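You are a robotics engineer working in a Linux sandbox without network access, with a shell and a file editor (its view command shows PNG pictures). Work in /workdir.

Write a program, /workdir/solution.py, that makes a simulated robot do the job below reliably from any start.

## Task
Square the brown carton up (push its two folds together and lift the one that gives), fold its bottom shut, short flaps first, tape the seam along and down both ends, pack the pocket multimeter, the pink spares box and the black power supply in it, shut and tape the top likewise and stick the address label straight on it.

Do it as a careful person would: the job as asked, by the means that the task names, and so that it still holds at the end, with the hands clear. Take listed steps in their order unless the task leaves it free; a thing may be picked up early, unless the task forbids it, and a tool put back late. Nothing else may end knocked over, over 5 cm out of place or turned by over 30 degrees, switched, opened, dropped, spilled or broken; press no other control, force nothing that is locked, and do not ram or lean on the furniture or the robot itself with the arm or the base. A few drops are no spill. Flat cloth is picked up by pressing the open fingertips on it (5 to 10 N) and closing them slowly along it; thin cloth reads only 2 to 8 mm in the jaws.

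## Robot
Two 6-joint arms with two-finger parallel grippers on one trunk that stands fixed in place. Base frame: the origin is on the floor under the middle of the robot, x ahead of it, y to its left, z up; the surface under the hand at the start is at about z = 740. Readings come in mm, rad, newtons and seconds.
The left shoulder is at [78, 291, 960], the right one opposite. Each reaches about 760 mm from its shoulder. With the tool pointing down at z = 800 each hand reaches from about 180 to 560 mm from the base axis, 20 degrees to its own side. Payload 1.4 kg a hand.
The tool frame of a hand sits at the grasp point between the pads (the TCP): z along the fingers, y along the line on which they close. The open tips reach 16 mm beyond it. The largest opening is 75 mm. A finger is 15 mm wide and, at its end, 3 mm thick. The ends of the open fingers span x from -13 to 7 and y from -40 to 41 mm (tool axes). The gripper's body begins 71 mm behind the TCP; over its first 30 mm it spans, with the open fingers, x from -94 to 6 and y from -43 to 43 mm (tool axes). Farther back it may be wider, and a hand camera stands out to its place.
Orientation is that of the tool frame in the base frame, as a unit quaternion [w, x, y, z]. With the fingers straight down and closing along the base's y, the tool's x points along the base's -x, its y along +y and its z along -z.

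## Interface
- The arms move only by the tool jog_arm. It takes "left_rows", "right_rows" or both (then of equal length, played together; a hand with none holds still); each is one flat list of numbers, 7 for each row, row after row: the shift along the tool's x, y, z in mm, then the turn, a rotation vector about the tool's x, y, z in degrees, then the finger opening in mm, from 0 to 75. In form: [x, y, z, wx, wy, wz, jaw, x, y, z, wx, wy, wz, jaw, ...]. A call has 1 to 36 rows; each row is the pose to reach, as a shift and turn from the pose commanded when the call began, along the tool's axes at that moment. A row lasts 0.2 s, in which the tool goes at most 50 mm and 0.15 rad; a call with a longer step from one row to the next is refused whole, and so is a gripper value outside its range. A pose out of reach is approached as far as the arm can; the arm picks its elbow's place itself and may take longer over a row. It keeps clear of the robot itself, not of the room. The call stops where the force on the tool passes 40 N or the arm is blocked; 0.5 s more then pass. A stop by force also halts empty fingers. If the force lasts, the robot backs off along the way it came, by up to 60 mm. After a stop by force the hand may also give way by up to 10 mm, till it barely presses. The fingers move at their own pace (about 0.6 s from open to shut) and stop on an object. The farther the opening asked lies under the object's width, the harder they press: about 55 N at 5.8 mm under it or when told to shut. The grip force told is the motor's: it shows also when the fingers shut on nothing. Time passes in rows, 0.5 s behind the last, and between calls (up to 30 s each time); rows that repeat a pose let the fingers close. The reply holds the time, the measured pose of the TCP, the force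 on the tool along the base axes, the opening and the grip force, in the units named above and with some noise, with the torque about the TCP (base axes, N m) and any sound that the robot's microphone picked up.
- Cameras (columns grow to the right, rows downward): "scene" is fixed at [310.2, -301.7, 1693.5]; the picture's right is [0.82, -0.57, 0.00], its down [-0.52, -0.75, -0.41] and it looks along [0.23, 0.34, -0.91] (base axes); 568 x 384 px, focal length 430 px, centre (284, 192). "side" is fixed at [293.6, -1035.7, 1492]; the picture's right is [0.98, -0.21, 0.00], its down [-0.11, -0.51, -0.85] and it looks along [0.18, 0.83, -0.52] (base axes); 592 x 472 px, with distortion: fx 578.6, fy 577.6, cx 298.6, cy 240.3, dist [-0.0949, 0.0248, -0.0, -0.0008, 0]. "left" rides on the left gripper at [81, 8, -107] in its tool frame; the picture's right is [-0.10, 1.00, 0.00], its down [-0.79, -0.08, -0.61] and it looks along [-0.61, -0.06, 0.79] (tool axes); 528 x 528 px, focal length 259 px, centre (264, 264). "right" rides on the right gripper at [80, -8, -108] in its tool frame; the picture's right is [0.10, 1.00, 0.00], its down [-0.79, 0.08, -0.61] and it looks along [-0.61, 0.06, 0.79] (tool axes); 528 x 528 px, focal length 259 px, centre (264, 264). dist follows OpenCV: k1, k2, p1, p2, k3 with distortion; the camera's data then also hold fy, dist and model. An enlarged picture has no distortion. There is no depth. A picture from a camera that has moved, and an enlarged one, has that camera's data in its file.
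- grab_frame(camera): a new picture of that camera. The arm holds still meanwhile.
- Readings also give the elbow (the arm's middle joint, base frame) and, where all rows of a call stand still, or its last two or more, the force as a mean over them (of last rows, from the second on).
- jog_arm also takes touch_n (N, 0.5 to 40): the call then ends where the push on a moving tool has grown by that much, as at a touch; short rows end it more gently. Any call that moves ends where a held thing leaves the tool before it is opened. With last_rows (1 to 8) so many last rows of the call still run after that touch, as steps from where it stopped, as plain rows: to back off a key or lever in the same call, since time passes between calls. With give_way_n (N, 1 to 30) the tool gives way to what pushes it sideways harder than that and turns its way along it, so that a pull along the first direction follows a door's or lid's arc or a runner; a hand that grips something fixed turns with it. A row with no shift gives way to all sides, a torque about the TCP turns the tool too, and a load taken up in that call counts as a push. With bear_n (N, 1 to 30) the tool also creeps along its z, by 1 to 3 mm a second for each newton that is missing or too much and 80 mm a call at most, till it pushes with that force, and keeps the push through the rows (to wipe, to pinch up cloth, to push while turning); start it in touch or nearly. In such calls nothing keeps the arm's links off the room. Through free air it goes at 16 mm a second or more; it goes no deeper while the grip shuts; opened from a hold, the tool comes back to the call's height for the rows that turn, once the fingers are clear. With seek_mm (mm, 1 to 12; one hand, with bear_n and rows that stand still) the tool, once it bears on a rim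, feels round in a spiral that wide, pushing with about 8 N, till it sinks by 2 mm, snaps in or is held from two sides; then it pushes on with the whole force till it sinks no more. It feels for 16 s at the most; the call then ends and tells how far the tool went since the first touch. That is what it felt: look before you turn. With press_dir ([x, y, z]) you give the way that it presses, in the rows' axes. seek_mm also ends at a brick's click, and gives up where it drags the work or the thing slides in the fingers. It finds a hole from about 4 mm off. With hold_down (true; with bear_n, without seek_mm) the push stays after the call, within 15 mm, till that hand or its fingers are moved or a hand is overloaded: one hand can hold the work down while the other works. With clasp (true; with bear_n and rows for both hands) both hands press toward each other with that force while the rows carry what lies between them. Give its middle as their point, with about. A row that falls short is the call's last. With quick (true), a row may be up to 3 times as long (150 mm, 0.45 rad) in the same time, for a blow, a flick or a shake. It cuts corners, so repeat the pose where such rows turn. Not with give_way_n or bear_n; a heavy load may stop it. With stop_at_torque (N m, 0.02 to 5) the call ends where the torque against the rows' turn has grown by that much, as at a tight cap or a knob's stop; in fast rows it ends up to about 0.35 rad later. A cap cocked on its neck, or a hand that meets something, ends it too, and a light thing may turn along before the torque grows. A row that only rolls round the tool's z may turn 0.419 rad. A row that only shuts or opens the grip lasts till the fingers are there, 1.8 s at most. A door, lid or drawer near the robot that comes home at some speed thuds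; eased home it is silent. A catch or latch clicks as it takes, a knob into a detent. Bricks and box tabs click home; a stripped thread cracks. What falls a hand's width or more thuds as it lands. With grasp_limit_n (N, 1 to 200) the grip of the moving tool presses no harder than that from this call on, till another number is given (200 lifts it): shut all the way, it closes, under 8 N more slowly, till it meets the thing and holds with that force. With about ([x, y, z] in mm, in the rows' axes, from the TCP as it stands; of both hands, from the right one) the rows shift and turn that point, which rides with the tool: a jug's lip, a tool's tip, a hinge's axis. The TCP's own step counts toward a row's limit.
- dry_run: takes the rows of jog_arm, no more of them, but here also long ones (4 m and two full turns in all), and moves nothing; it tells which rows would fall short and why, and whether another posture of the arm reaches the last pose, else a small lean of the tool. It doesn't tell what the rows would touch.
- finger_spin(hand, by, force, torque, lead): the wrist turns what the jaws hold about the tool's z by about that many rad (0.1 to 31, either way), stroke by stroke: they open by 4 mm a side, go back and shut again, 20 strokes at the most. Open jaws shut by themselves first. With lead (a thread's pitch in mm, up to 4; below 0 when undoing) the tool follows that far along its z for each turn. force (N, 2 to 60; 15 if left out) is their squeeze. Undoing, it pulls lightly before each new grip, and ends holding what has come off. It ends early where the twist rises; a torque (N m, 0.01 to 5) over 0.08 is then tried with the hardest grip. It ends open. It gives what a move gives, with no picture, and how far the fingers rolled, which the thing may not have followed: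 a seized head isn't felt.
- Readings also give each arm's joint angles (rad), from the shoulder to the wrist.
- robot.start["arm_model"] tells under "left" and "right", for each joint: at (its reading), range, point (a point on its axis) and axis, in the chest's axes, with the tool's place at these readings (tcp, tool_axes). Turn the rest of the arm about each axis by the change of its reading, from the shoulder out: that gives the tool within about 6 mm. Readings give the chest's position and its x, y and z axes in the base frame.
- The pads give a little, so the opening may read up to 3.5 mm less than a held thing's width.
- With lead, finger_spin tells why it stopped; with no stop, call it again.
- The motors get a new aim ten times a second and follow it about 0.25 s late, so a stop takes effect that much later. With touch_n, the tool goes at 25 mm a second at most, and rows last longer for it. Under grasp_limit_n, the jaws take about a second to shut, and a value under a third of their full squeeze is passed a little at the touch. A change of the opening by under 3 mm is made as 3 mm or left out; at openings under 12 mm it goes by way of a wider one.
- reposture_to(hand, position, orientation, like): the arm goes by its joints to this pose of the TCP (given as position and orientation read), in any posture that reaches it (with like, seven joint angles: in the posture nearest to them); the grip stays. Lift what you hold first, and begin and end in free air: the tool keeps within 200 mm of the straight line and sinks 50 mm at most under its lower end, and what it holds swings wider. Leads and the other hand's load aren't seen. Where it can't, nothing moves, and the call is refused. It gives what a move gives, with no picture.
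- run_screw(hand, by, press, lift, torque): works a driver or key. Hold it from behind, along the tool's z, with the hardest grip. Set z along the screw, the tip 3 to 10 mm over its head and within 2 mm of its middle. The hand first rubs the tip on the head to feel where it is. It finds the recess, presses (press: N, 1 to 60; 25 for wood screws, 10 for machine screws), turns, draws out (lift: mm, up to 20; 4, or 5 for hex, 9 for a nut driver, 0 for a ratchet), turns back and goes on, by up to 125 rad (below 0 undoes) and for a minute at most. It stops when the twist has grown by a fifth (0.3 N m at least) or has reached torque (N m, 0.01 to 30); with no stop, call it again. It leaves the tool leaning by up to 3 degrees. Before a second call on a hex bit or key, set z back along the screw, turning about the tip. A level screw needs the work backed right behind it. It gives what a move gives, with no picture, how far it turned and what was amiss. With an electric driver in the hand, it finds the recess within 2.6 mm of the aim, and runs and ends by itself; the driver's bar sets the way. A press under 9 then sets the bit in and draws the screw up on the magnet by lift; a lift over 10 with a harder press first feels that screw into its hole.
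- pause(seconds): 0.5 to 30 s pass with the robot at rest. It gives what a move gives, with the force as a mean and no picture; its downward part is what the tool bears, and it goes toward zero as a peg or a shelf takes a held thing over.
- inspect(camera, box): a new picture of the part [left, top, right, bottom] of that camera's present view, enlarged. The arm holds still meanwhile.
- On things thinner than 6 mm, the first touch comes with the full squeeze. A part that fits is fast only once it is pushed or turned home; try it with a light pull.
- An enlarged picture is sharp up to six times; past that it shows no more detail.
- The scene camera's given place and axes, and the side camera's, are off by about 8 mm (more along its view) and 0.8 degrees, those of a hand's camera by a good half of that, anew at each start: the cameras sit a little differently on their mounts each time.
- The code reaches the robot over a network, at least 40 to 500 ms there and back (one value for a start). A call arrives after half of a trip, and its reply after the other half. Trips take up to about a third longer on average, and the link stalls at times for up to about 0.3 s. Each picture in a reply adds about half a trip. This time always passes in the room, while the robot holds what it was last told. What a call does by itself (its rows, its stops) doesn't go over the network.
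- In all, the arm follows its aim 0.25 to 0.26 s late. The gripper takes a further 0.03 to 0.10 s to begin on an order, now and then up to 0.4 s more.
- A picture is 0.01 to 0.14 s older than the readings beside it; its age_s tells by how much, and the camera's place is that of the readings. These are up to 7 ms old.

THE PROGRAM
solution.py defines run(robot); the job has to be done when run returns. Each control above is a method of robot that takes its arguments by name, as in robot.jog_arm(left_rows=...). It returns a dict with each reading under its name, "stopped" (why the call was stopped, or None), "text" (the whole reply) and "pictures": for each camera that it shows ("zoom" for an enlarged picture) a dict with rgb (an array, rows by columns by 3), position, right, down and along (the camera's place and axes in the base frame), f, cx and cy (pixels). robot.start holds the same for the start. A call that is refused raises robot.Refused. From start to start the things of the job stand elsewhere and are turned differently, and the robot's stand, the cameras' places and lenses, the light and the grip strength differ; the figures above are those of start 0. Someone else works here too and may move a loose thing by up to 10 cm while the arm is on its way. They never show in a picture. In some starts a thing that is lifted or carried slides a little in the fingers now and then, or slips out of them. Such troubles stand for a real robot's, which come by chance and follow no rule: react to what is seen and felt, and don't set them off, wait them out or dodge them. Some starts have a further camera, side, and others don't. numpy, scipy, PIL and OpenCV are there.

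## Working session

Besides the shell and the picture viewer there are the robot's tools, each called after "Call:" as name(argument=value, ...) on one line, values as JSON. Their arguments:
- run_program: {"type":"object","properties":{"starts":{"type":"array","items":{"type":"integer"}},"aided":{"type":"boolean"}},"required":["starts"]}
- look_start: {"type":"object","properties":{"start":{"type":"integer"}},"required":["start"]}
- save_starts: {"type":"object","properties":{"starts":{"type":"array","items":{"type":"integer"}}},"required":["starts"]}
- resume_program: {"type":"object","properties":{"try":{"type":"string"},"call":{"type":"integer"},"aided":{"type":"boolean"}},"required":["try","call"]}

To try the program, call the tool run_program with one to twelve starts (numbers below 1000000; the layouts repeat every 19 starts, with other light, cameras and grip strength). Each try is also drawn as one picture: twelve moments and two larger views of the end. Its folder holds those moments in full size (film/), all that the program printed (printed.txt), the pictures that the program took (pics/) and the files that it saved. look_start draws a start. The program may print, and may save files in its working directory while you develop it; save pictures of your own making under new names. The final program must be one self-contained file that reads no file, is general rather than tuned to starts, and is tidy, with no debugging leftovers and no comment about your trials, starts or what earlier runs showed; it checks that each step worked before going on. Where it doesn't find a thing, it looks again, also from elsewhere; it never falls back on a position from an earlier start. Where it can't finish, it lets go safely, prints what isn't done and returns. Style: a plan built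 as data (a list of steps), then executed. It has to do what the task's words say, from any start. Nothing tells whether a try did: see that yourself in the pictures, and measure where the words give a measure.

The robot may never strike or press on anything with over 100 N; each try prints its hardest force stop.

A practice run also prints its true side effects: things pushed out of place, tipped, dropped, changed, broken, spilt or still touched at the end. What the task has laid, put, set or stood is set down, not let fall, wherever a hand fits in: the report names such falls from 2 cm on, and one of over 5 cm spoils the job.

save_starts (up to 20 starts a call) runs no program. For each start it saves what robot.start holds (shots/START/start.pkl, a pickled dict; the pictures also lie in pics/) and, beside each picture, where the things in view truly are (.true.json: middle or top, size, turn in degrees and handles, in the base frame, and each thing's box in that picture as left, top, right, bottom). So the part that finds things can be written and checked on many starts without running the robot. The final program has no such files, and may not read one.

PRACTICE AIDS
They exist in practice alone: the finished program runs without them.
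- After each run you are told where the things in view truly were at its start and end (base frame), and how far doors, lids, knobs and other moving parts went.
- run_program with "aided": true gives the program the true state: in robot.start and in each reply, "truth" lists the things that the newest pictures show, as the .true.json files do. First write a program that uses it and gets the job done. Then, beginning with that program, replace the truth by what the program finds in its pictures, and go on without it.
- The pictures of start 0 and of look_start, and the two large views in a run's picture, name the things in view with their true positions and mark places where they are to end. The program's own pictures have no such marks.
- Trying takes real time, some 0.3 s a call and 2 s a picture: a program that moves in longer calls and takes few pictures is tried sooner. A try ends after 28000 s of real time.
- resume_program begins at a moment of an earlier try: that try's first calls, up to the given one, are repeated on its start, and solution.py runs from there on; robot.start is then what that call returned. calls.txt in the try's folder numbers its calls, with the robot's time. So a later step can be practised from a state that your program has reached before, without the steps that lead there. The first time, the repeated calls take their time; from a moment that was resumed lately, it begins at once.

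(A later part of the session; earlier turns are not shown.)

```bash
cd /workdir; mkdir -p tools v; python3 - <<'E'
import pickle, json, numpy as np
from PIL import Image
for cam,sz in (('scene',(568,384)),('side',(592,472))):
    for part in range(2):
        W=Image.new('RGB',(sz[0]*3,sz[1]*4))
        for j,i in enumerate(range(part*10,min(19,part*10+10))):
            s=pickle.load(open(f'shots/{i}/start.pkl','rb'))
            if cam in s['pictures']:
                im=Image.fromarray(s['pictures'][cam]['rgb']).resize(sz)
                W.paste(im,((j%3)*sz[0],(j//3)*sz[1]))
        W.save(f'v/all_{cam}{part}.png')
for i in range(19):
    s=pickle.load(open(f'shots/{i}/start.pkl','rb'))
    print(i, {c:(p['rgb'].shape, np.round(p['position']).tolist(), p['f']) for c,p in s['pictures'].items() if c in('scene','side')}, s['chest position'], s['left_position'], s['right_position'])
    T={}
    import glob
    for f in glob.glob(f'shots/{i}/pics/*.true.json'):
        for x in json.load(open(f))['things']: T[x['name']]=x
    for n,x in T.items():
        if 'flap' in n: continue
        print('    ',n,{k:v for k,v in x.items() if k in('centre','top','size','yaw','pivot','now','axis')})
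E
```

```text
0 {'scene': ((384, 568, 3), [310.0, -302.0, 1694.0], 430.0), 'side': ((472, 592, 3), [294.0, -1036.0, 1492.0], 578.6)} [-0.0, -0.1, 960.0] [299.7, 148.3, 1021.1] [315.7, -109.3, 955.8]
     pocket multimeter {'centre': [516.0, 271.0, 754.0], 'size': [55.0, 105.0, 29.0], 'yaw': -132.0}
     brown carton inside {'top': [474.0, -66.0, 818.0], 'size': [208.0, 138.0], 'yaw': -89.0}
     pink spares box {'centre': [389.0, 198.0, 754.0], 'size': [50.0, 90.0, 28.0], 'yaw': 136.0}
     black power supply {'centre': [501.0, 120.0, 755.0], 'size': [45.0, 80.0, 30.0], 'yaw': 1.0}
     address label {'centre': [629.0, 182.0, 815.0], 'size': [76.0, 114.0, 0.0], 'yaw': -87.0}
     brown carton left wall {'centre': [516.0, -31.0, 748.0], 'axis': [-1.0, -0.02, 0.0], 'pivot': [517.0, -106.0, 749.0], 'now': 2.0}
     brown carton back wall {'centre': [518.0, -216.0, 751.0], 'axis': [-1.0, -0.02, 0.0], 'pivot': [520.0, -326.0, 749.0], 'now': 178.0}
     brown carton right wall {'centre': [519.0, -251.0, 744.0], 'axis': [-1.0, -0.02, 0.0], 'pivot': [518.0, -176.0, 743.0], 'now': 2.0}
1 {'scene': ((384, 568, 3), [-19.0, -1135.0, 1640.0], 527.5), 'side': ((472, 592, 3), [663.0, -823.0, 1442.0], 420.9)} [-0.0, -0.0, 959.9] [313.2, 113.3, 956.3] [295.7, -154.9, 999.1]
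     brown carton {'centre': [321.0, -202.0, 742.0], 'size': [220.0, 96.0, 4.0], 'yaw': -101.0}
     pocket multimeter {'centre': [311.0, 192.0, 754.0], 'size': [55.0, 105.0, 29.0], 'yaw': -145.0}
     brown carton inside {'top': [280.0, -194.0, 818.0], 'size': [208.0, 138.0], 'yaw': -101.0}
     pink spares box {'centre': [278.0, 38.0, 754.0], 'size': [50.0, 90.0, 28.0], 'yaw': -130.0}
     black power supply {'centre': [399.0, -10.0, 755.0], 'size': [45.0, 80.0, 30.0], 'yaw': 79.0}
     address label {'centre': [542.0, 63.0, 815.0], 'size': [76.0, 114.0, 0.0], 'yaw': -115.0}
     brown carton left wall {'centre': [328.0, -167.0, 748.0], 'axis': [-0.98, 0.19, 0.0], 'pivot': [314.0, -241.0, 749.0], 'now': 2.0}
     brown carton back wall {'centre': [293.0, -349.0, 751.0], 'axis': [-0.98, 0.19, 0.0], 'pivot': [272.0, -457.0, 749.0], 'now': 178.0}
     label feeder {'centre': [566.0, 52.0, 777.0], 'size': [120.0, 118.0, 75.0], 'yaw': -115.0}
     brown carton right wall {'centre': [286.0, -384.0, 744.0], 'axis': [-0.98, 0.19, 0.0], 'pivot': [301.0, -310.0, 743.0], 'now': 2.0}
2 {'scene': ((384, 568, 3), [704.0, -117.0, 2182.0], 511.5), 'side': ((472, 592, 3), [-38.0, -1174.0, 2010.0], 578.6)} [-0.1, -0.1, 960.1] [270.2, 446.7, 983.0] [310.3, -123.9, 991.5]
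     brown carton {'centre': [481.0, -155.0, 742.0], 'size': [220.0, 96.0, 4.0], 'yaw': -90.0}
     pocket multimeter {'centre': [504.0, 32.0, 754.0], 'size': [55.0, 105.0, 29.0], 'yaw': -174.0}
     brown carton inside {'top': [438.0, -155.0, 818.0], 'size': [208.0, 138.0], 'yaw': -90.0}
     pink spares box {'centre': [356.0, 53.0, 754.0], 'size': [50.0, 90.0, 28.0], 'yaw': -37.0}
     black power supply {'centre': [612.0, 7.0, 755.0], 'size': [45.0, 80.0, 30.0], 'yaw': 27.0}
     address label {'centre': [615.0, 130.0, 815.0], 'size': [76.0, 114.0, 0.0], 'yaw': -90.0}
     brown carton left wall {'centre': [480.0, -120.0, 748.0], 'axis': [-1.0, 0.0, 0.0], 'pivot': [480.0, -195.0, 749.0], 'now': 2.0}
     brown carton back wall {'centre': [480.0, -305.0, 751.0], 'axis': [-1.0, 0.0, 0.0], 'pivot': [481.0, -415.0, 749.0], 'now': 178.0}
     brown carton right wall {'centre': [480.0, -340.0, 744.0], 'axis': [-1.0, 0.0, 0.0], 'pivot': [480.0, -265.0, 743.0], 'now': 2.0}
3 {'scene': ((384, 568, 3), [110.0, -33.0, 1703.0], 420.7), 'side': ((472, 592, 3), [60.0, -1021.0, 1590.0], 578.6)} [0.1, -0.1, 960.1] [325.7, 76.8, 955.7] [350.4, -181.3, 955.9]
     brown carton {'centre': [360.0, -172.0, 742.0], 'size': [220.0, 96.0, 4.0], 'yaw': -93.0}
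     pocket multimeter {'centre': [281.0, 144.0, 754.0], 'size': [55.0, 105.0, 29.0], 'yaw': -89.0}
     brown carton inside {'top': [318.0, -170.0, 818.0], 'size': [208.0, 138.0], 'yaw': -93.0}
     pink spares box {'centre': [283.0, 43.0, 754.0], 'size': [50.0, 90.0, 28.0], 'yaw': 11.0}
     black power supply {'centre': [408.0, 39.0, 755.0], 'size': [45.0, 80.0, 30.0], 'yaw': -84.0}
     address label {'centre': [397.0, 182.0, 815.0], 'size': [76.0, 114.0, 0.0], 'yaw': -101.0}
     brown carton left wall {'centre': [362.0, -137.0, 748.0], 'axis': [-1.0, 0.05, 0.0], 'pivot': [358.0, -212.0, 749.0], 'now': 2.0}
     label feeder {'centre': [422.0, 177.0, 777.0], 'size': [120.0, 118.0, 75.0], 'yaw': -101.0}
     brown carton back wall {'centre': [353.0, -322.0, 751.0], 'axis': [-1.0, 0.05, 0.0], 'pivot': [347.0, -432.0, 749.0], 'now': 178.0}
     brown carton right wall {'centre': [351.0, -357.0, 744.0], 'axis': [-1.0, 0.05, 0.0], 'pivot': [355.0, -282.0, 743.0], 'now': 2.0}
4 {'scene': ((384, 568, 3), [51.0, -585.0, 2083.0], 527.5), 'side': ((472, 592, 3), [130.0, -1126.0, 1737.0], 578.6)} [0.1, 0.1, 960.0] [264.9, 66.4, 987.3] [297.1, -259.5, 1001.4]
     brown carton {'centre': [326.0, -242.0, 742.0], 'size': [220.0, 96.0, 4.0], 'yaw': -75.0}
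     pocket multimeter {'centre': [271.0, 73.0, 754.0], 'size': [55.0, 105.0, 29.0], 'yaw': 87.0}
     brown carton inside {'top': [285.0, -253.0, 818.0], 'size': [208.0, 138.0], 'yaw': -75.0}
     pink spares box {'centre': [249.0, -14.0, 754.0], 'size': [50.0, 90.0, 28.0], 'yaw': -81.0}
     black power supply {'centre': [408.0, 108.0, 755.0], 'size': [45.0, 80.0, 30.0], 'yaw': 172.0}
     address label {'centre': [492.0, 10.0, 815.0], 'size': [76.0, 114.0, 0.0], 'yaw': -82.0}
     brown carton left wall {'centre': [317.0, -209.0, 748.0], 'axis': [-0.97, -0.26, 0.0], 'pivot': [336.0, -281.0, 749.0], 'now': 2.0}
     brown carton back wall {'centre': [365.0, -387.0, 751.0], 'axis': [-0.97, -0.26, 0.0], 'pivot': [394.0, -493.0, 749.0], 'now': 178.0}
5 {'scene': ((384, 568, 3), [663.0, -284.0, 1712.0], 527.5), 'side': ((472, 592, 3), [16.0, -781.0, 1391.0], 578.6)} [-0.0, -0.1, 960.0] [273.6, 18.5, 955.7] [309.3, -246.4, 955.5]
     brown carton {'centre': [412.0, -267.0, 742.0], 'size': [220.0, 96.0, 4.0], 'yaw': -102.0}
     pocket multimeter {'centre': [314.0, 98.0, 754.0], 'size': [55.0, 105.0, 29.0], 'yaw': -68.0}
     brown carton inside {'top': [371.0, -258.0, 818.0], 'size': [208.0, 138.0], 'yaw': -102.0}
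     pink spares box {'centre': [327.0, -11.0, 754.0], 'size': [50.0, 90.0, 28.0], 'yaw': 8.0}
     black power supply {'centre': [549.0, -103.0, 755.0], 'size': [45.0, 80.0, 30.0], 'yaw': 123.0}
     address label {'centre': [488.0, 32.0, 815.0], 'size': [76.0, 114.0, 0.0], 'yaw': -64.0}
     brown carton left wall {'centre': [420.0, -232.0, 748.0], 'axis': [-0.98, 0.21, 0.0], 'pivot': [404.0, -306.0, 749.0], 'now': 2.0}
     brown carton back wall {'centre': [380.0, -413.0, 751.0], 'axis': [-0.98, 0.21, 0.0], 'pivot': [357.0, -520.0, 749.0], 'now': 178.0}
     label feeder {'centre': [511.0, 43.0, 777.0], 'size': [120.0, 118.0, 75.0], 'yaw': -64.0}
     brown carton right wall {'centre': [373.0, -448.0, 744.0], 'axis': [-0.98, 0.21, 0.0], 'pivot': [389.0, -374.0, 743.0], 'now': 2.0}
6 {'scene': ((384, 568, 3), [149.0, -348.0, 1738.0], 405.5), 'side': ((472, 592, 3), [-24.0, -986.0, 1685.0], 578.6)} [-0.1, -0.0, 960.0] [319.4, 100.0, 955.5] [294.3, -157.6, 1009.5]
     brown carton {'centre': [367.0, -200.0, 742.0], 'size': [220.0, 96.0, 4.0], 'yaw': -95.0}
     pocket multimeter {'centre': [326.0, 247.0, 754.0], 'size': [55.0, 105.0, 29.0], 'yaw': 87.0}
     brown carton inside {'top': [325.0, -197.0, 818.0], 'size': [208.0, 138.0], 'yaw': -95.0}
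     pink spares box {'centre': [354.0, 121.0, 754.0], 'size': [50.0, 90.0, 28.0], 'yaw': -3.0}
     black power supply {'centre': [389.0, 15.0, 755.0], 'size': [45.0, 80.0, 30.0], 'yaw': -95.0}
     address label {'centre': [519.0, 126.0, 815.0], 'size': [76.0, 114.0, 0.0], 'yaw': -96.0}
     brown carton left wall {'centre': [370.0, -166.0, 748.0], 'axis': [-1.0, 0.09, 0.0], 'pivot': [363.0, -240.0, 749.0], 'now': 2.0}
     label feeder {'centre': [545.0, 123.0, 777.0], 'size': [120.0, 118.0, 75.0], 'yaw': -96.0}
     brown carton back wall {'centre': [353.0, -350.0, 751.0], 'axis': [-1.0, 0.09, 0.0], 'pivot': [342.0, -459.0, 749.0], 'now': 178.0}
     brown carton right wall {'centre': [349.0, -385.0, 744.0], 'axis': [-1.0, 0.09, 0.0], 'pivot': [356.0, -310.0, 743.0], 'now': 2.0}
7 {'scene': ((384, 568, 3), [316.0, 38.0, 1751.0], 391.4), 'side': ((472, 592, 3), [60.0, -878.0, 1644.0], 578.6)} [0.2, -0.1, 959.9] [334.0, 212.4, 955.5] [266.4, -64.7, 991.4]
     brown carton {'centre': [439.0, -73.0, 742.0], 'size': [220.0, 96.0, 4.0], 'yaw': -99.0}
     pocket multimeter {'centre': [553.0, 270.0, 754.0], 'size': [55.0, 105.0, 29.0], 'yaw': -11.0}
     brown carton inside {'top': [397.0, -66.0, 818.0], 'size': [208.0, 138.0], 'yaw': -99.0}
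     pink spares box {'centre': [387.0, 138.0, 754.0], 'size': [50.0, 90.0, 28.0], 'yaw': -158.0}
     black power supply {'centre': [516.0, 125.0, 755.0], 'size': [45.0, 80.0, 30.0], 'yaw': -108.0}
     address label {'centre': [668.0, 159.0, 815.0], 'size': [76.0, 114.0, 0.0], 'yaw': -85.0}
     brown carton left wall {'centre': [445.0, -38.0, 748.0], 'axis': [-0.99, 0.16, 0.0], 'pivot': [433.0, -112.0, 749.0], 'now': 2.0}
     brown carton back wall {'centre': [415.0, -221.0, 751.0], 'axis': [-0.99, 0.16, 0.0], 'pivot': [397.0, -329.0, 749.0], 'now': 178.0}
     brown carton right wall {'centre': [409.0, -255.0, 744.0], 'axis': [-0.99, 0.16, 0.0], 'pivot': [421.0, -181.0, 743.0], 'now': 2.0}
8 {'scene': ((384, 568, 3), [311.0, -34.0, 1830.0], 416.2), 'side': ((472, 592, 3), [26.0, -847.0, 1697.0], 578.6)} [0.0, 0.0, 960.0] [242.6, 482.5, 994.6] [268.6, -56.2, 980.1]
     brown carton {'centre': [507.0, -75.0, 742.0], 'size': [220.0, 96.0, 4.0], 'yaw': -112.0}
     pocket multimeter {'centre': [406.0, 294.0, 754.0], 'size': [55.0, 105.0, 29.0], 'yaw': 42.0}
     brown carton inside {'top': [468.0, -59.0, 818.0], 'size': [208.0, 138.0], 'yaw': -112.0}
     pink spares box {'centre': [390.0, 145.0, 754.0], 'size': [50.0, 90.0, 28.0], 'yaw': -93.0}
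     black power supply {'centre': [537.0, 118.0, 755.0], 'size': [45.0, 80.0, 30.0], 'yaw': -103.0}
     address label {'centre': [615.0, 230.0, 815.0], 'size': [76.0, 114.0, 0.0], 'yaw': -90.0}
     brown carton back wall {'centre': [451.0, -214.0, 751.0], 'axis': [-0.93, 0.38, 0.0], 'pivot': [409.0, -316.0, 749.0], 'now': 178.0}
     brown carton left wall {'centre': [520.0, -42.0, 748.0], 'axis': [-0.93, 0.38, 0.0], 'pivot': [492.0, -112.0, 749.0], 'now': 2.0}
     brown carton right wall {'centre': [437.0, -246.0, 744.0], 'axis': [-0.93, 0.38, 0.0], 'pivot': [466.0, -177.0, 743.0], 'now': 2.0}
9 {'scene': ((384, 568, 3), [59.0, -84.0, 2061.0], 527.5), 'side': ((472, 592, 3), [129.0, -715.0, 1533.0], 509.2)} [0.0, 0.0, 959.9] [264.2, 68.8, 1006.5] [324.9, -224.0, 997.7]
     brown carton {'centre': [349.0, -237.0, 742.0], 'size': [220.0, 96.0, 4.0], 'yaw': -84.0}
     pocket multimeter {'centre': [390.0, 99.0, 754.0], 'size': [55.0, 105.0, 29.0], 'yaw': 103.0}
     brown carton inside {'top': [307.0, -241.0, 818.0], 'size': [208.0, 138.0], 'yaw': -84.0}
     pink spares box {'centre': [222.0, -18.0, 754.0], 'size': [50.0, 90.0, 28.0], 'yaw': 26.0}
     black power supply {'centre': [363.0, -24.0, 755.0], 'size': [45.0, 80.0, 30.0], 'yaw': 116.0}
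     address label {'centre': [498.0, 63.0, 815.0], 'size': [76.0, 114.0, 0.0], 'yaw': -88.0}
     brown carton left wall {'centre': [346.0, -202.0, 748.0], 'axis': [-1.0, -0.1, 0.0], 'pivot': [353.0, -276.0, 749.0], 'now': 2.0}
     brown carton back wall {'centre': [364.0, -386.0, 751.0], 'axis': [-1.0, -0.1, 0.0], 'pivot': [375.0, -495.0, 749.0], 'now': 178.0}
     brown carton right wall {'centre': [367.0, -421.0, 744.0], 'axis': [-1.0, -0.1, 0.0], 'pivot': [360.0, -346.0, 743.0], 'now': 2.0}
10 {'scene': ((384, 568, 3), [185.0, -270.0, 1710.0], 405.8), 'side': ((472, 592, 3), [163.0, -1006.0, 1623.0], 578.6)} [-0.0, 0.1, 960.1] [311.0, 123.1, 955.7] [322.0, -87.2, 955.7]
     brown carton {'centre': [430.0, -145.0, 742.0], 'size': [220.0, 96.0, 4.0], 'yaw': -79.0}
     pocket multimeter {'centre': [382.0, 202.0, 754.0], 'size': [55.0, 105.0, 29.0], 'yaw': -12.0}
     brown carton inside {'top': [389.0, -154.0, 818.0], 'size': [208.0, 138.0], 'yaw': -79.0}
     pink spares box {'centre': [331.0, 70.0, 754.0], 'size': [50.0, 90.0, 28.0], 'yaw': -5.0}
     black power supply {'centre': [424.0, 75.0, 755.0], 'size': [45.0, 80.0, 30.0], 'yaw': 140.0}
     address label {'centre': [557.0, 225.0, 815.0], 'size': [76.0, 114.0, 0.0], 'yaw': -106.0}
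     brown carton left wall {'centre': [423.0, -111.0, 748.0], 'axis': [-0.98, -0.19, 0.0], 'pivot': [438.0, -185.0, 749.0], 'now': 2.0}
     brown carton back wall {'centre': [459.0, -293.0, 751.0], 'axis': [-0.98, -0.19, 0.0], 'pivot': [480.0, -400.0, 749.0], 'now': 178.0}
     label feeder {'centre': [582.0, 218.0, 777.0], 'size': [120.0, 118.0, 75.0], 'yaw': -106.0}
     brown carton right wall {'centre': [466.0, -327.0, 744.0], 'axis': [-0.98, -0.19, 0.0], 'pivot': [451.0, -253.0, 743.0], 'now': 2.0}
11 {'scene': ((384, 568, 3), [-42.0, 186.0, 2024.0], 488.3), 'side': ((472, 592, 3), [142.0, -750.0, 1523.0], 458.4)} [-0.1, -0.2, 960.1] [264.9, 66.6, 991.2] [323.9, -225.0, 990.3]
     brown carton {'centre': [275.0, -179.0, 742.0], 'size': [220.0, 96.0, 4.0], 'yaw': -56.0}
     pocket multimeter {'centre': [227.0, 108.0, 754.0], 'size': [55.0, 105.0, 29.0], 'yaw': -95.0}
     brown carton inside {'top': [240.0, -203.0, 818.0], 'size': [208.0, 138.0], 'yaw': -56.0}
     pink spares box {'centre': [227.0, 11.0, 754.0], 'size': [50.0, 90.0, 28.0], 'yaw': -176.0}
     black power supply {'centre': [521.0, 86.0, 755.0], 'size': [45.0, 80.0, 30.0], 'yaw': -67.0}
     address label {'centre': [339.0, 60.0, 815.0], 'size': [76.0, 114.0, 0.0], 'yaw': -84.0}
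     label feeder {'centre': [365.0, 63.0, 777.0], 'size': [120.0, 118.0, 75.0], 'yaw': -84.0}
     brown carton back wall {'centre': [359.0, -304.0, 751.0], 'axis': [-0.83, -0.56, 0.0], 'pivot': [421.0, -395.0, 749.0], 'now': 178.0}
     brown carton left wall {'centre': [255.0, -150.0, 748.0], 'axis': [-0.83, -0.56, 0.0], 'pivot': [297.0, -213.0, 749.0], 'now': 2.0}
     carton leaflet {'centre': [703.0, -235.0, 873.0], 'size': [420.0, 193.0, 265.0], 'yaw': -84.0}
12 {'scene': ((384, 568, 3), [251.0, -93.0, 1891.0], 417.1), 'side': ((472, 592, 3), [458.0, -841.0, 1494.0], 484.4)} [-0.1, -0.0, 960.0] [273.2, 442.8, 982.8] [333.9, -209.9, 985.5]
     brown carton {'centre': [520.0, -192.0, 742.0], 'size': [220.0, 96.0, 4.0], 'yaw': -90.0}
     pocket multimeter {'centre': [448.0, 5.0, 754.0], 'size': [55.0, 105.0, 29.0], 'yaw': 91.0}
     brown carton inside {'top': [478.0, -192.0, 818.0], 'size': [208.0, 138.0], 'yaw': -90.0}
     pink spares box {'centre': [451.0, 190.0, 754.0], 'size': [50.0, 90.0, 28.0], 'yaw': -126.0}
     black power supply {'centre': [654.0, -39.0, 755.0], 'size': [45.0, 80.0, 30.0], 'yaw': -83.0}
     address label {'centre': [637.0, 93.0, 815.0], 'size': [76.0, 114.0, 0.0], 'yaw': -100.0}
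     brown carton left wall {'centre': [520.0, -156.0, 748.0], 'axis': [-1.0, 0.0, 0.0], 'pivot': [520.0, -231.0, 749.0], 'now': 2.0}
     brown carton back wall {'centre': [520.0, -341.0, 751.0], 'axis': [-1.0, 0.0, 0.0], 'pivot': [519.0, -451.0, 749.0], 'now': 178.0}
     brown carton right wall {'centre': [519.0, -377.0, 744.0], 'axis': [-1.0, 0.0, 0.0], 'pivot': [520.0, -302.0, 743.0], 'now': 2.0}
13 {'scene': ((384, 568, 3), [286.0, -351.0, 1847.0], 463.6), 'side': ((472, 592, 3), [65.0, -1065.0, 1666.0], 578.6)} [-0.1, 0.1, 960.0] [250.7, 469.2, 1018.2] [319.6, -96.4, 955.8]
     brown carton {'centre': [434.0, -144.0, 742.0], 'size': [220.0, 96.0, 4.0], 'yaw': -100.0}
     pocket multimeter {'centre': [395.0, 242.0, 754.0], 'size': [55.0, 105.0, 29.0], 'yaw': -9.0}
     brown carton inside {'top': [393.0, -137.0, 818.0], 'size': [208.0, 138.0], 'yaw': -100.0}
     pink spares box {'centre': [491.0, 78.0, 754.0], 'size': [50.0, 90.0, 28.0], 'yaw': 16.0}
     black power supply {'centre': [551.0, 206.0, 755.0], 'size': [45.0, 80.0, 30.0], 'yaw': 130.0}
     address label {'centre': [708.0, 63.0, 815.0], 'size': [76.0, 114.0, 0.0], 'yaw': -95.0}
     brown carton left wall {'centre': [441.0, -110.0, 748.0], 'axis': [-0.98, 0.18, 0.0], 'pivot': [427.0, -183.0, 749.0], 'now': 2.0}
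     brown carton back wall {'centre': [407.0, -292.0, 751.0], 'axis': [-0.98, 0.18, 0.0], 'pivot': [387.0, -400.0, 749.0], 'now': 178.0}
     brown carton right wall {'centre': [401.0, -326.0, 744.0], 'axis': [-0.98, 0.18, 0.0], 'pivot': [414.0, -252.0, 743.0], 'now': 2.0}
14 {'scene': ((384, 568, 3), [680.0, -32.0, 2189.0], 527.5), 'side': ((472, 592, 3), [261.0, -844.0, 1362.0], 469.4)} [0.0, -0.1, 960.0] [280.2, 432.4, 980.4] [320.2, -230.7, 1020.4]
     pocket multimeter {'centre': [423.0, 127.0, 754.0], 'size': [55.0, 105.0, 29.0], 'yaw': -112.0}
     brown carton inside {'top': [388.0, -236.0, 818.0], 'size': [208.0, 138.0], 'yaw': -85.0}
     pink spares box {'centre': [405.0, 15.0, 754.0], 'size': [50.0, 90.0, 28.0], 'yaw': -87.0}
     black power supply {'centre': [630.0, -21.0, 755.0], 'size': [45.0, 80.0, 30.0], 'yaw': 140.0}
     address label {'centre': [544.0, 130.0, 815.0], 'size': [76.0, 114.0, 0.0], 'yaw': -96.0}
     brown carton left wall {'centre': [427.0, -197.0, 748.0], 'axis': [-1.0, -0.09, 0.0], 'pivot': [434.0, -272.0, 749.0], 'now': 2.0}
     brown carton back wall {'centre': [443.0, -382.0, 751.0], 'axis': [-1.0, -0.09, 0.0], 'pivot': [453.0, -491.0, 749.0], 'now': 178.0}
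     brown carton right wall {'centre': [446.0, -417.0, 744.0], 'axis': [-1.0, -0.09, 0.0], 'pivot': [440.0, -342.0, 743.0], 'now': 2.0}
15 {'scene': ((384, 568, 3), [208.0, -230.0, 1814.0], 527.5), 'side': ((472, 592, 3), [69.0, 448.0, 1643.0], 578.6)} [-0.0, -0.1, 960.1] [280.3, 438.8, 956.0] [297.9, -150.5, 1016.8]
     brown carton {'centre': [511.0, -199.0, 742.0], 'size': [220.0, 96.0, 4.0], 'yaw': -61.0}
     pocket multimeter {'centre': [522.0, 100.0, 754.0], 'size': [55.0, 105.0, 29.0], 'yaw': -177.0}
     brown carton inside {'top': [474.0, -219.0, 818.0], 'size': [208.0, 138.0], 'yaw': -61.0}
     pink spares box {'centre': [474.0, -19.0, 754.0], 'size': [50.0, 90.0, 28.0], 'yaw': -83.0}
     black power supply {'centre': [679.0, -35.0, 755.0], 'size': [45.0, 80.0, 30.0], 'yaw': 148.0}
     address label {'centre': [662.0, 105.0, 815.0], 'size': [76.0, 114.0, 0.0], 'yaw': -103.0}
     brown carton left wall {'centre': [494.0, -168.0, 748.0], 'axis': [-0.88, -0.48, 0.0], 'pivot': [530.0, -234.0, 749.0], 'now': 2.0}
     brown carton back wall {'centre': [583.0, -331.0, 751.0], 'axis': [-0.88, -0.48, 0.0], 'pivot': [635.0, -427.0, 749.0], 'now': 178.0}
16 {'scene': ((384, 568, 3), [43.0, -433.0, 2108.0], 527.5), 'side': ((472, 592, 3), [20.0, -693.0, 1503.0], 502.2)} [-0.0, -0.1, 959.9] [278.1, 436.7, 979.3] [351.3, -180.4, 955.8]
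     pocket multimeter {'centre': [457.0, 198.0, 754.0], 'size': [55.0, 105.0, 29.0], 'yaw': -113.0}
     brown carton inside {'top': [332.0, -247.0, 818.0], 'size': [208.0, 138.0], 'yaw': -73.0}
     pink spares box {'centre': [360.0, 77.0, 754.0], 'size': [50.0, 90.0, 28.0], 'yaw': 102.0}
     black power supply {'centre': [459.0, 17.0, 755.0], 'size': [45.0, 80.0, 30.0], 'yaw': 12.0}
     address label {'centre': [602.0, 72.0, 815.0], 'size': [76.0, 114.0, 0.0], 'yaw': -71.0}
     brown carton left wall {'centre': [362.0, -201.0, 748.0], 'axis': [-0.96, -0.29, 0.0], 'pivot': [384.0, -273.0, 749.0], 'now': 2.0}
     brown carton back wall {'centre': [416.0, -378.0, 751.0], 'axis': [-0.96, -0.29, 0.0], 'pivot': [449.0, -483.0, 749.0], 'now': 178.0}
     carton leaflet {'centre': [702.0, -235.0, 873.0], 'size': [420.0, 193.0, 265.0], 'yaw': -85.0}
     label feeder {'centre': [627.0, 81.0, 777.0], 'size': [120.0, 118.0, 75.0], 'yaw': -71.0}
17 {'scene': ((384, 568, 3), [274.0, -260.0, 1799.0], 476.5), 'side': ((472, 592, 3), [394.0, 743.0, 1523.0], 578.6)} [0.2, -0.2, 960.1] [339.6, 509.1, 953.4] [304.7, -137.2, 955.5]
     brown carton {'centre': [499.0, -183.0, 742.0], 'size': [220.0, 96.0, 4.0], 'yaw': -78.0}
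     pocket multimeter {'centre': [535.0, 186.0, 754.0], 'size': [55.0, 105.0, 29.0], 'yaw': 12.0}
     brown carton inside {'top': [458.0, -192.0, 818.0], 'size': [208.0, 138.0], 'yaw': -78.0}
     pink spares box {'centre': [387.0, 54.0, 754.0], 'size': [50.0, 90.0, 28.0], 'yaw': -35.0}
     black power supply {'centre': [521.0, 17.0, 755.0], 'size': [45.0, 80.0, 30.0], 'yaw': -81.0}
     address label {'centre': [666.0, 100.0, 815.0], 'size': [76.0, 114.0, 0.0], 'yaw': -53.0}
     brown carton left wall {'centre': [491.0, -149.0, 748.0], 'axis': [-0.98, -0.21, 0.0], 'pivot': [507.0, -222.0, 749.0], 'now': 2.0}
     brown carton back wall {'centre': [531.0, -329.0, 751.0], 'axis': [-0.98, -0.21, 0.0], 'pivot': [555.0, -437.0, 749.0], 'now': 178.0}
18 {'scene': ((384, 568, 3), [546.0, -272.0, 2205.0], 452.1), 'side': ((472, 592, 3), [295.0, -882.0, 1509.0], 480.5)} [0.1, -0.0, 960.0] [263.6, 71.3, 1016.2] [313.5, -115.8, 980.5]
     brown carton {'centre': [415.0, -174.0, 742.0], 'size': [220.0, 96.0, 4.0], 'yaw': -73.0}
     pocket multimeter {'centre': [399.0, 55.0, 754.0], 'size': [55.0, 105.0, 29.0], 'yaw': -144.0}
     brown carton inside {'top': [374.0, -186.0, 818.0], 'size': [208.0, 138.0], 'yaw': -73.0}
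     pink spares box {'centre': [338.0, 233.0, 754.0], 'size': [50.0, 90.0, 28.0], 'yaw': 119.0}
     black power supply {'centre': [553.0, -10.0, 755.0], 'size': [45.0, 80.0, 30.0], 'yaw': -122.0}
     address label {'centre': [527.0, 135.0, 815.0], 'size': [76.0, 114.0, 0.0], 'yaw': -85.0}
     brown carton left wall {'centre': [405.0, -141.0, 748.0], 'axis': [-0.96, -0.28, 0.0], 'pivot': [426.0, -213.0, 749.0], 'now': 2.0}
     brown carton back wall {'centre': [457.0, -318.0, 751.0], 'axis': [-0.96, -0.28, 0.0], 'pivot': [489.0, -424.0, 749.0], 'now': 178.0}
     brown carton right wall {'centre': [467.0, -352.0, 744.0], 'axis': [-0.96, -0.28, 0.0], 'pivot': [446.0, -280.0, 743.0], 'now': 2.0}
```

View /workdir/v/all_scene0.png

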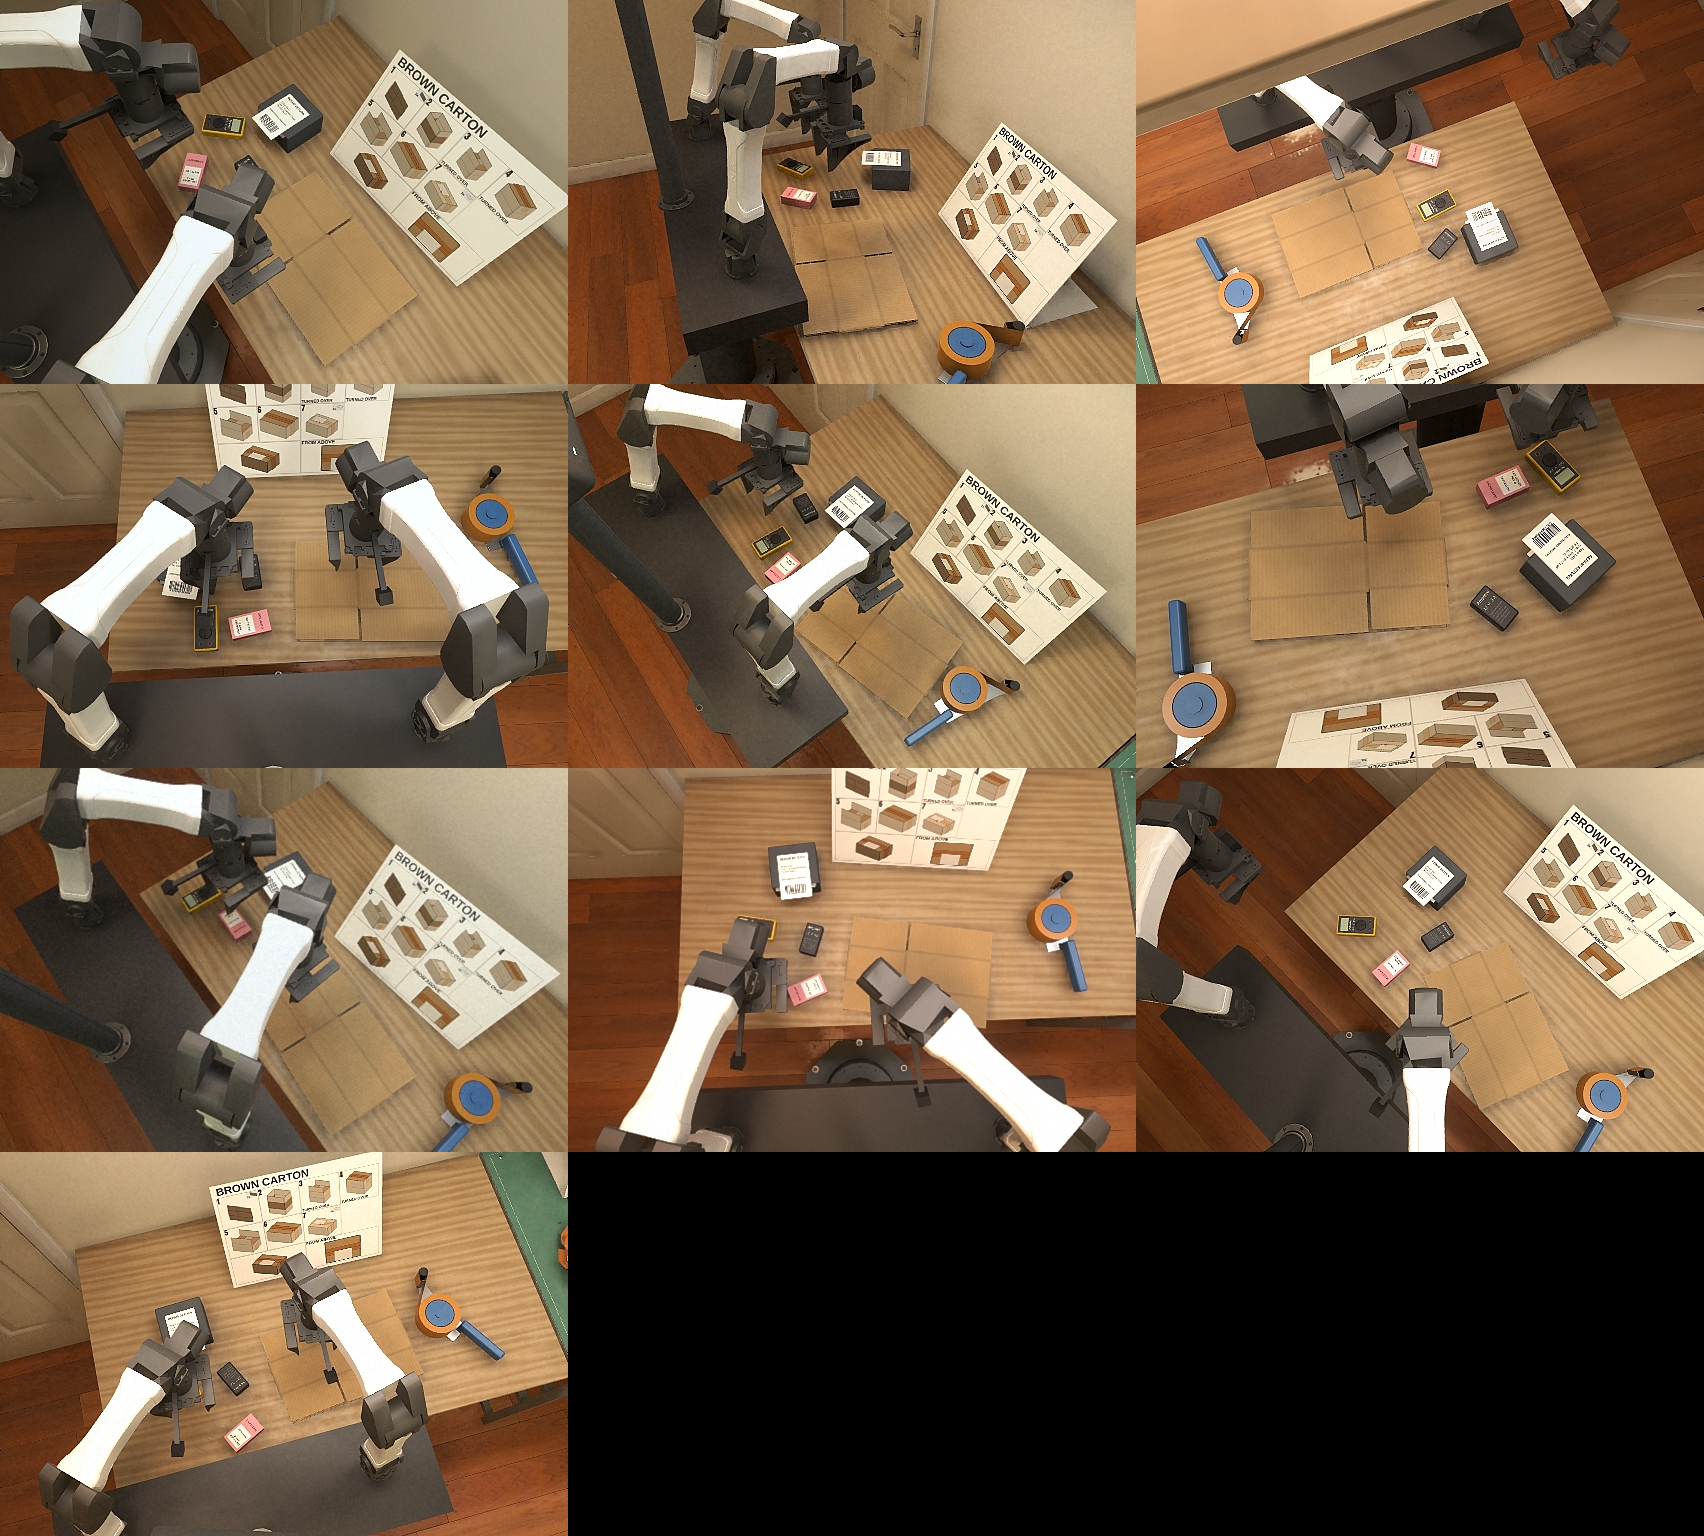

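View /workdir/v/all_side0.png

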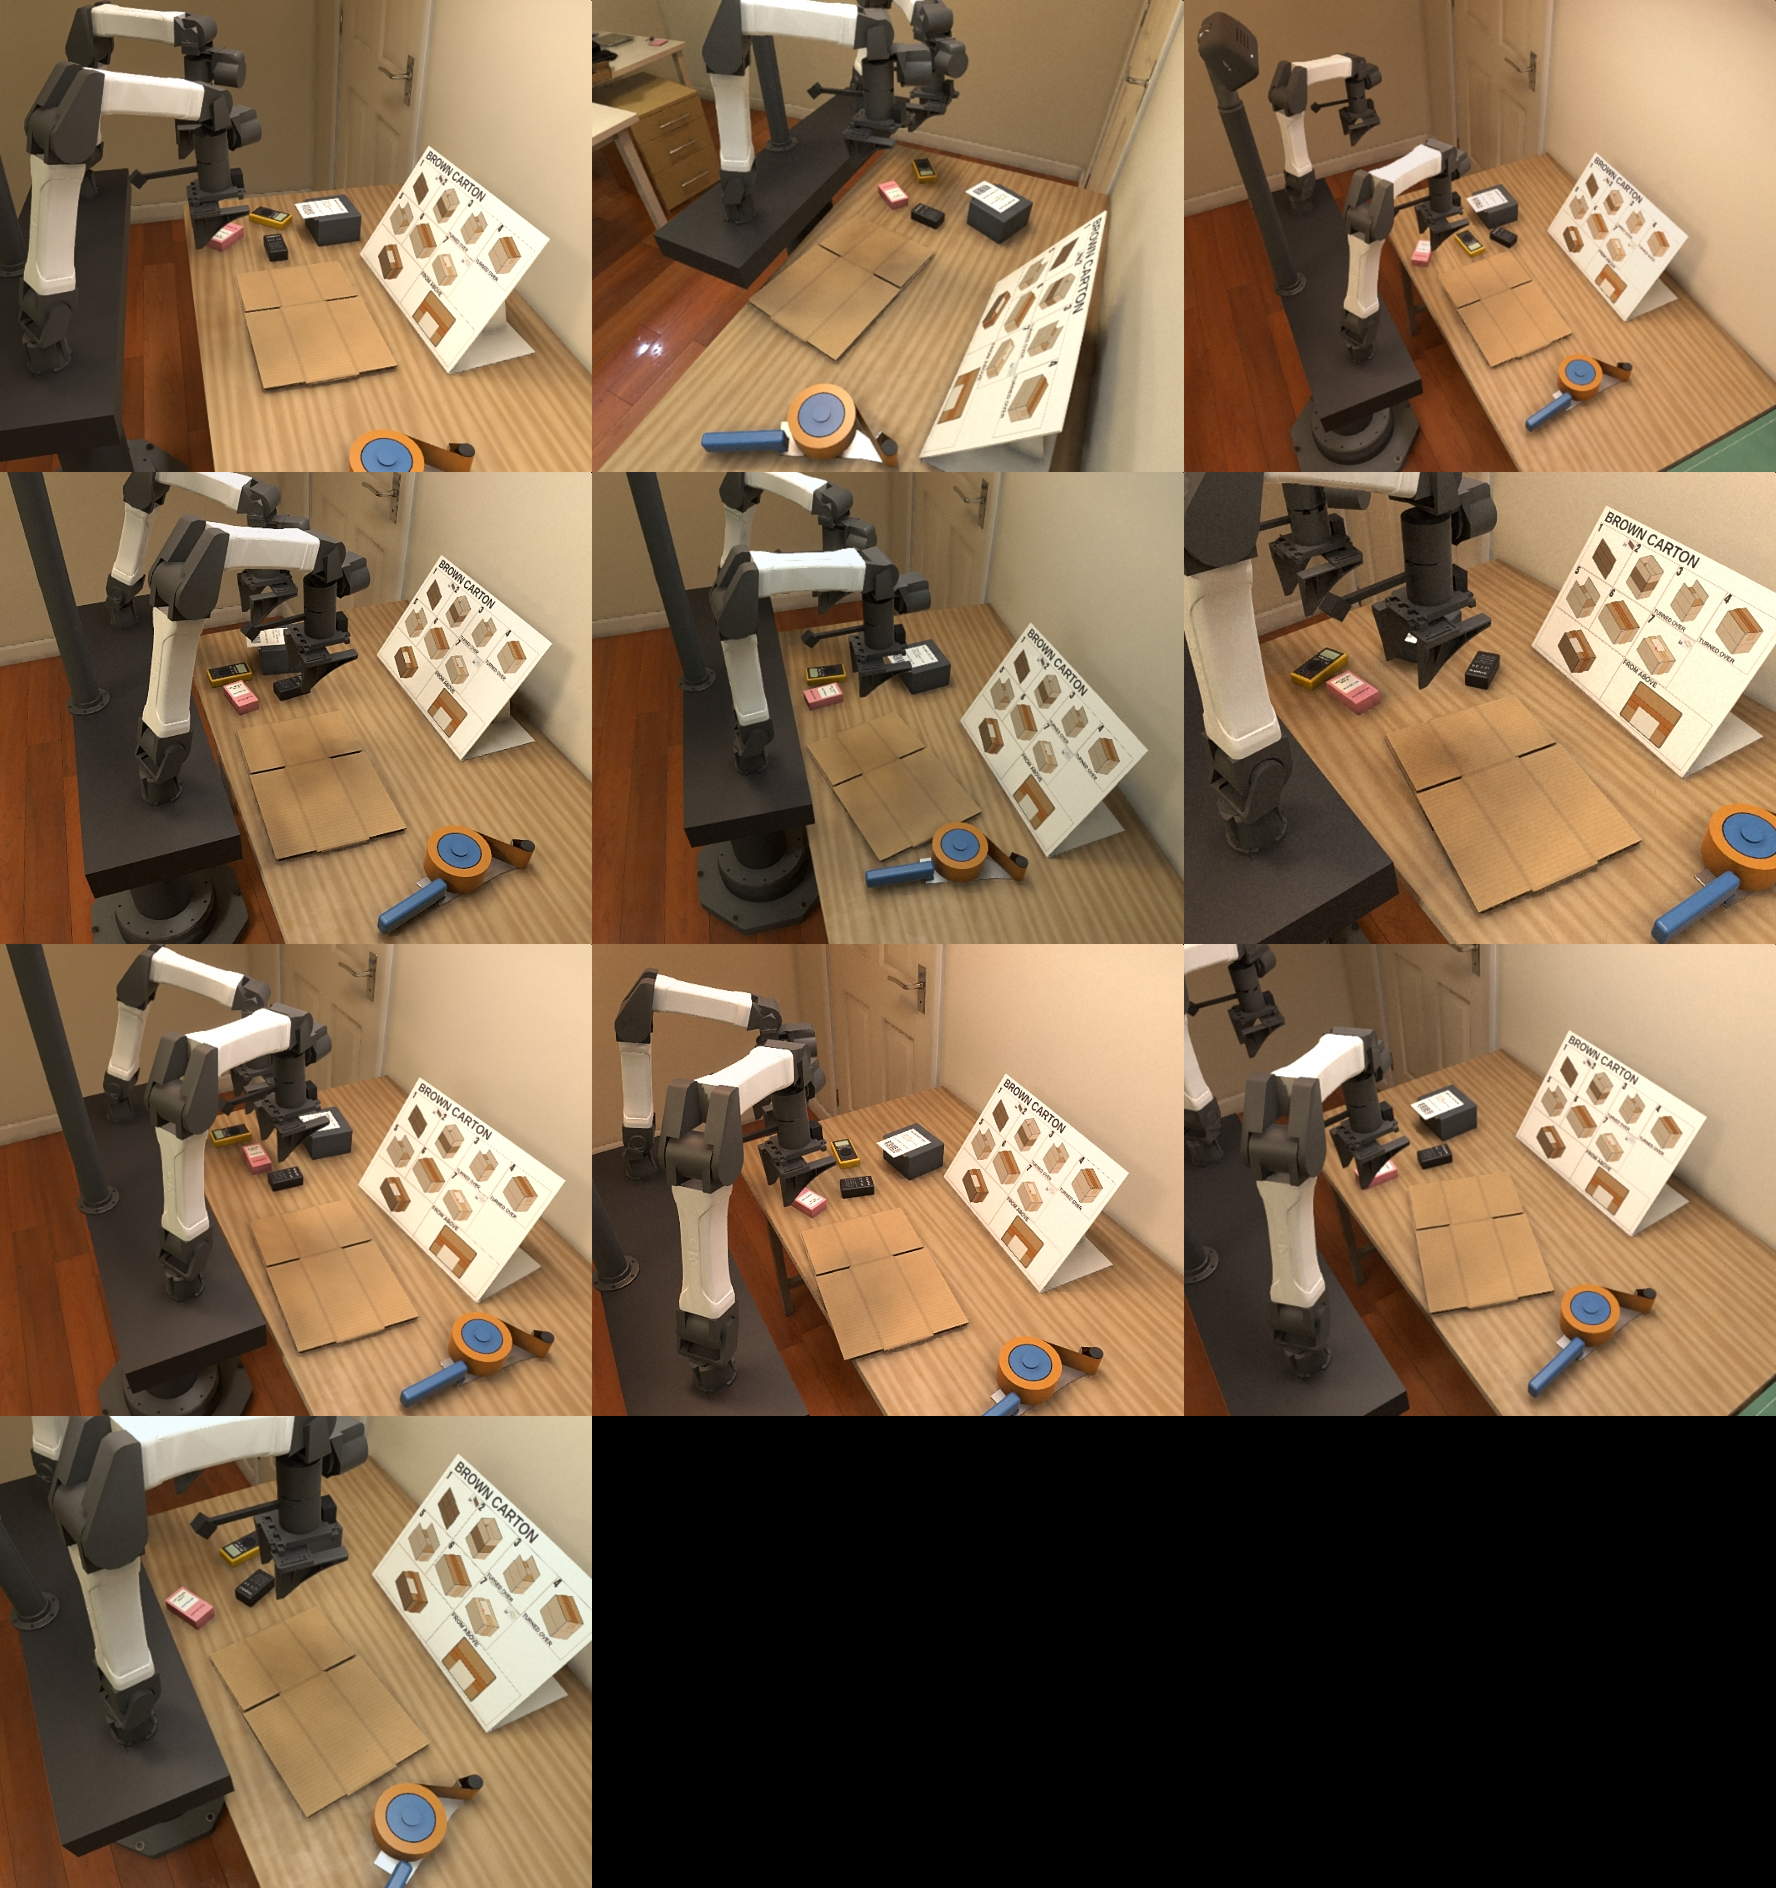

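```bash
cd /workdir; cat > solution.py <<'E'
import numpy as np, json
from PIL import Image
def run(robot):
    def z(cam, box, name):
        r = robot.inspect(camera=cam, box=box)
        p = r['pictures']['zoom']
        Image.fromarray(p['rgb']).save(name+'.png')
        print(name, {k:(v.shape if k=='rgb' else v) for k,v in p.items()})
        return r
    r=z('side',[380,40,592,310],'leaf')
    print(r['text']); print(r.keys())
    z('side',[390,40,500,170],'leaf1')
    z('side',[480,80,592,210],'leaf2')
    z('side',[385,130,510,270],'leaf3')
    z('side',[450,310,592,472],'gun')
    z('side',[110,10,300,230],'hand')
    z('side',[190,210,470,450],'carton')
    z('scene',[0,200,130,384],'gun2')
    z('scene',[370,110,490,240],'label')
    print(json.dumps(robot.start.get('truth')))
    print([m for m in dir(robot) if not m.startswith('_')])
E
```

```text
(no output)
```

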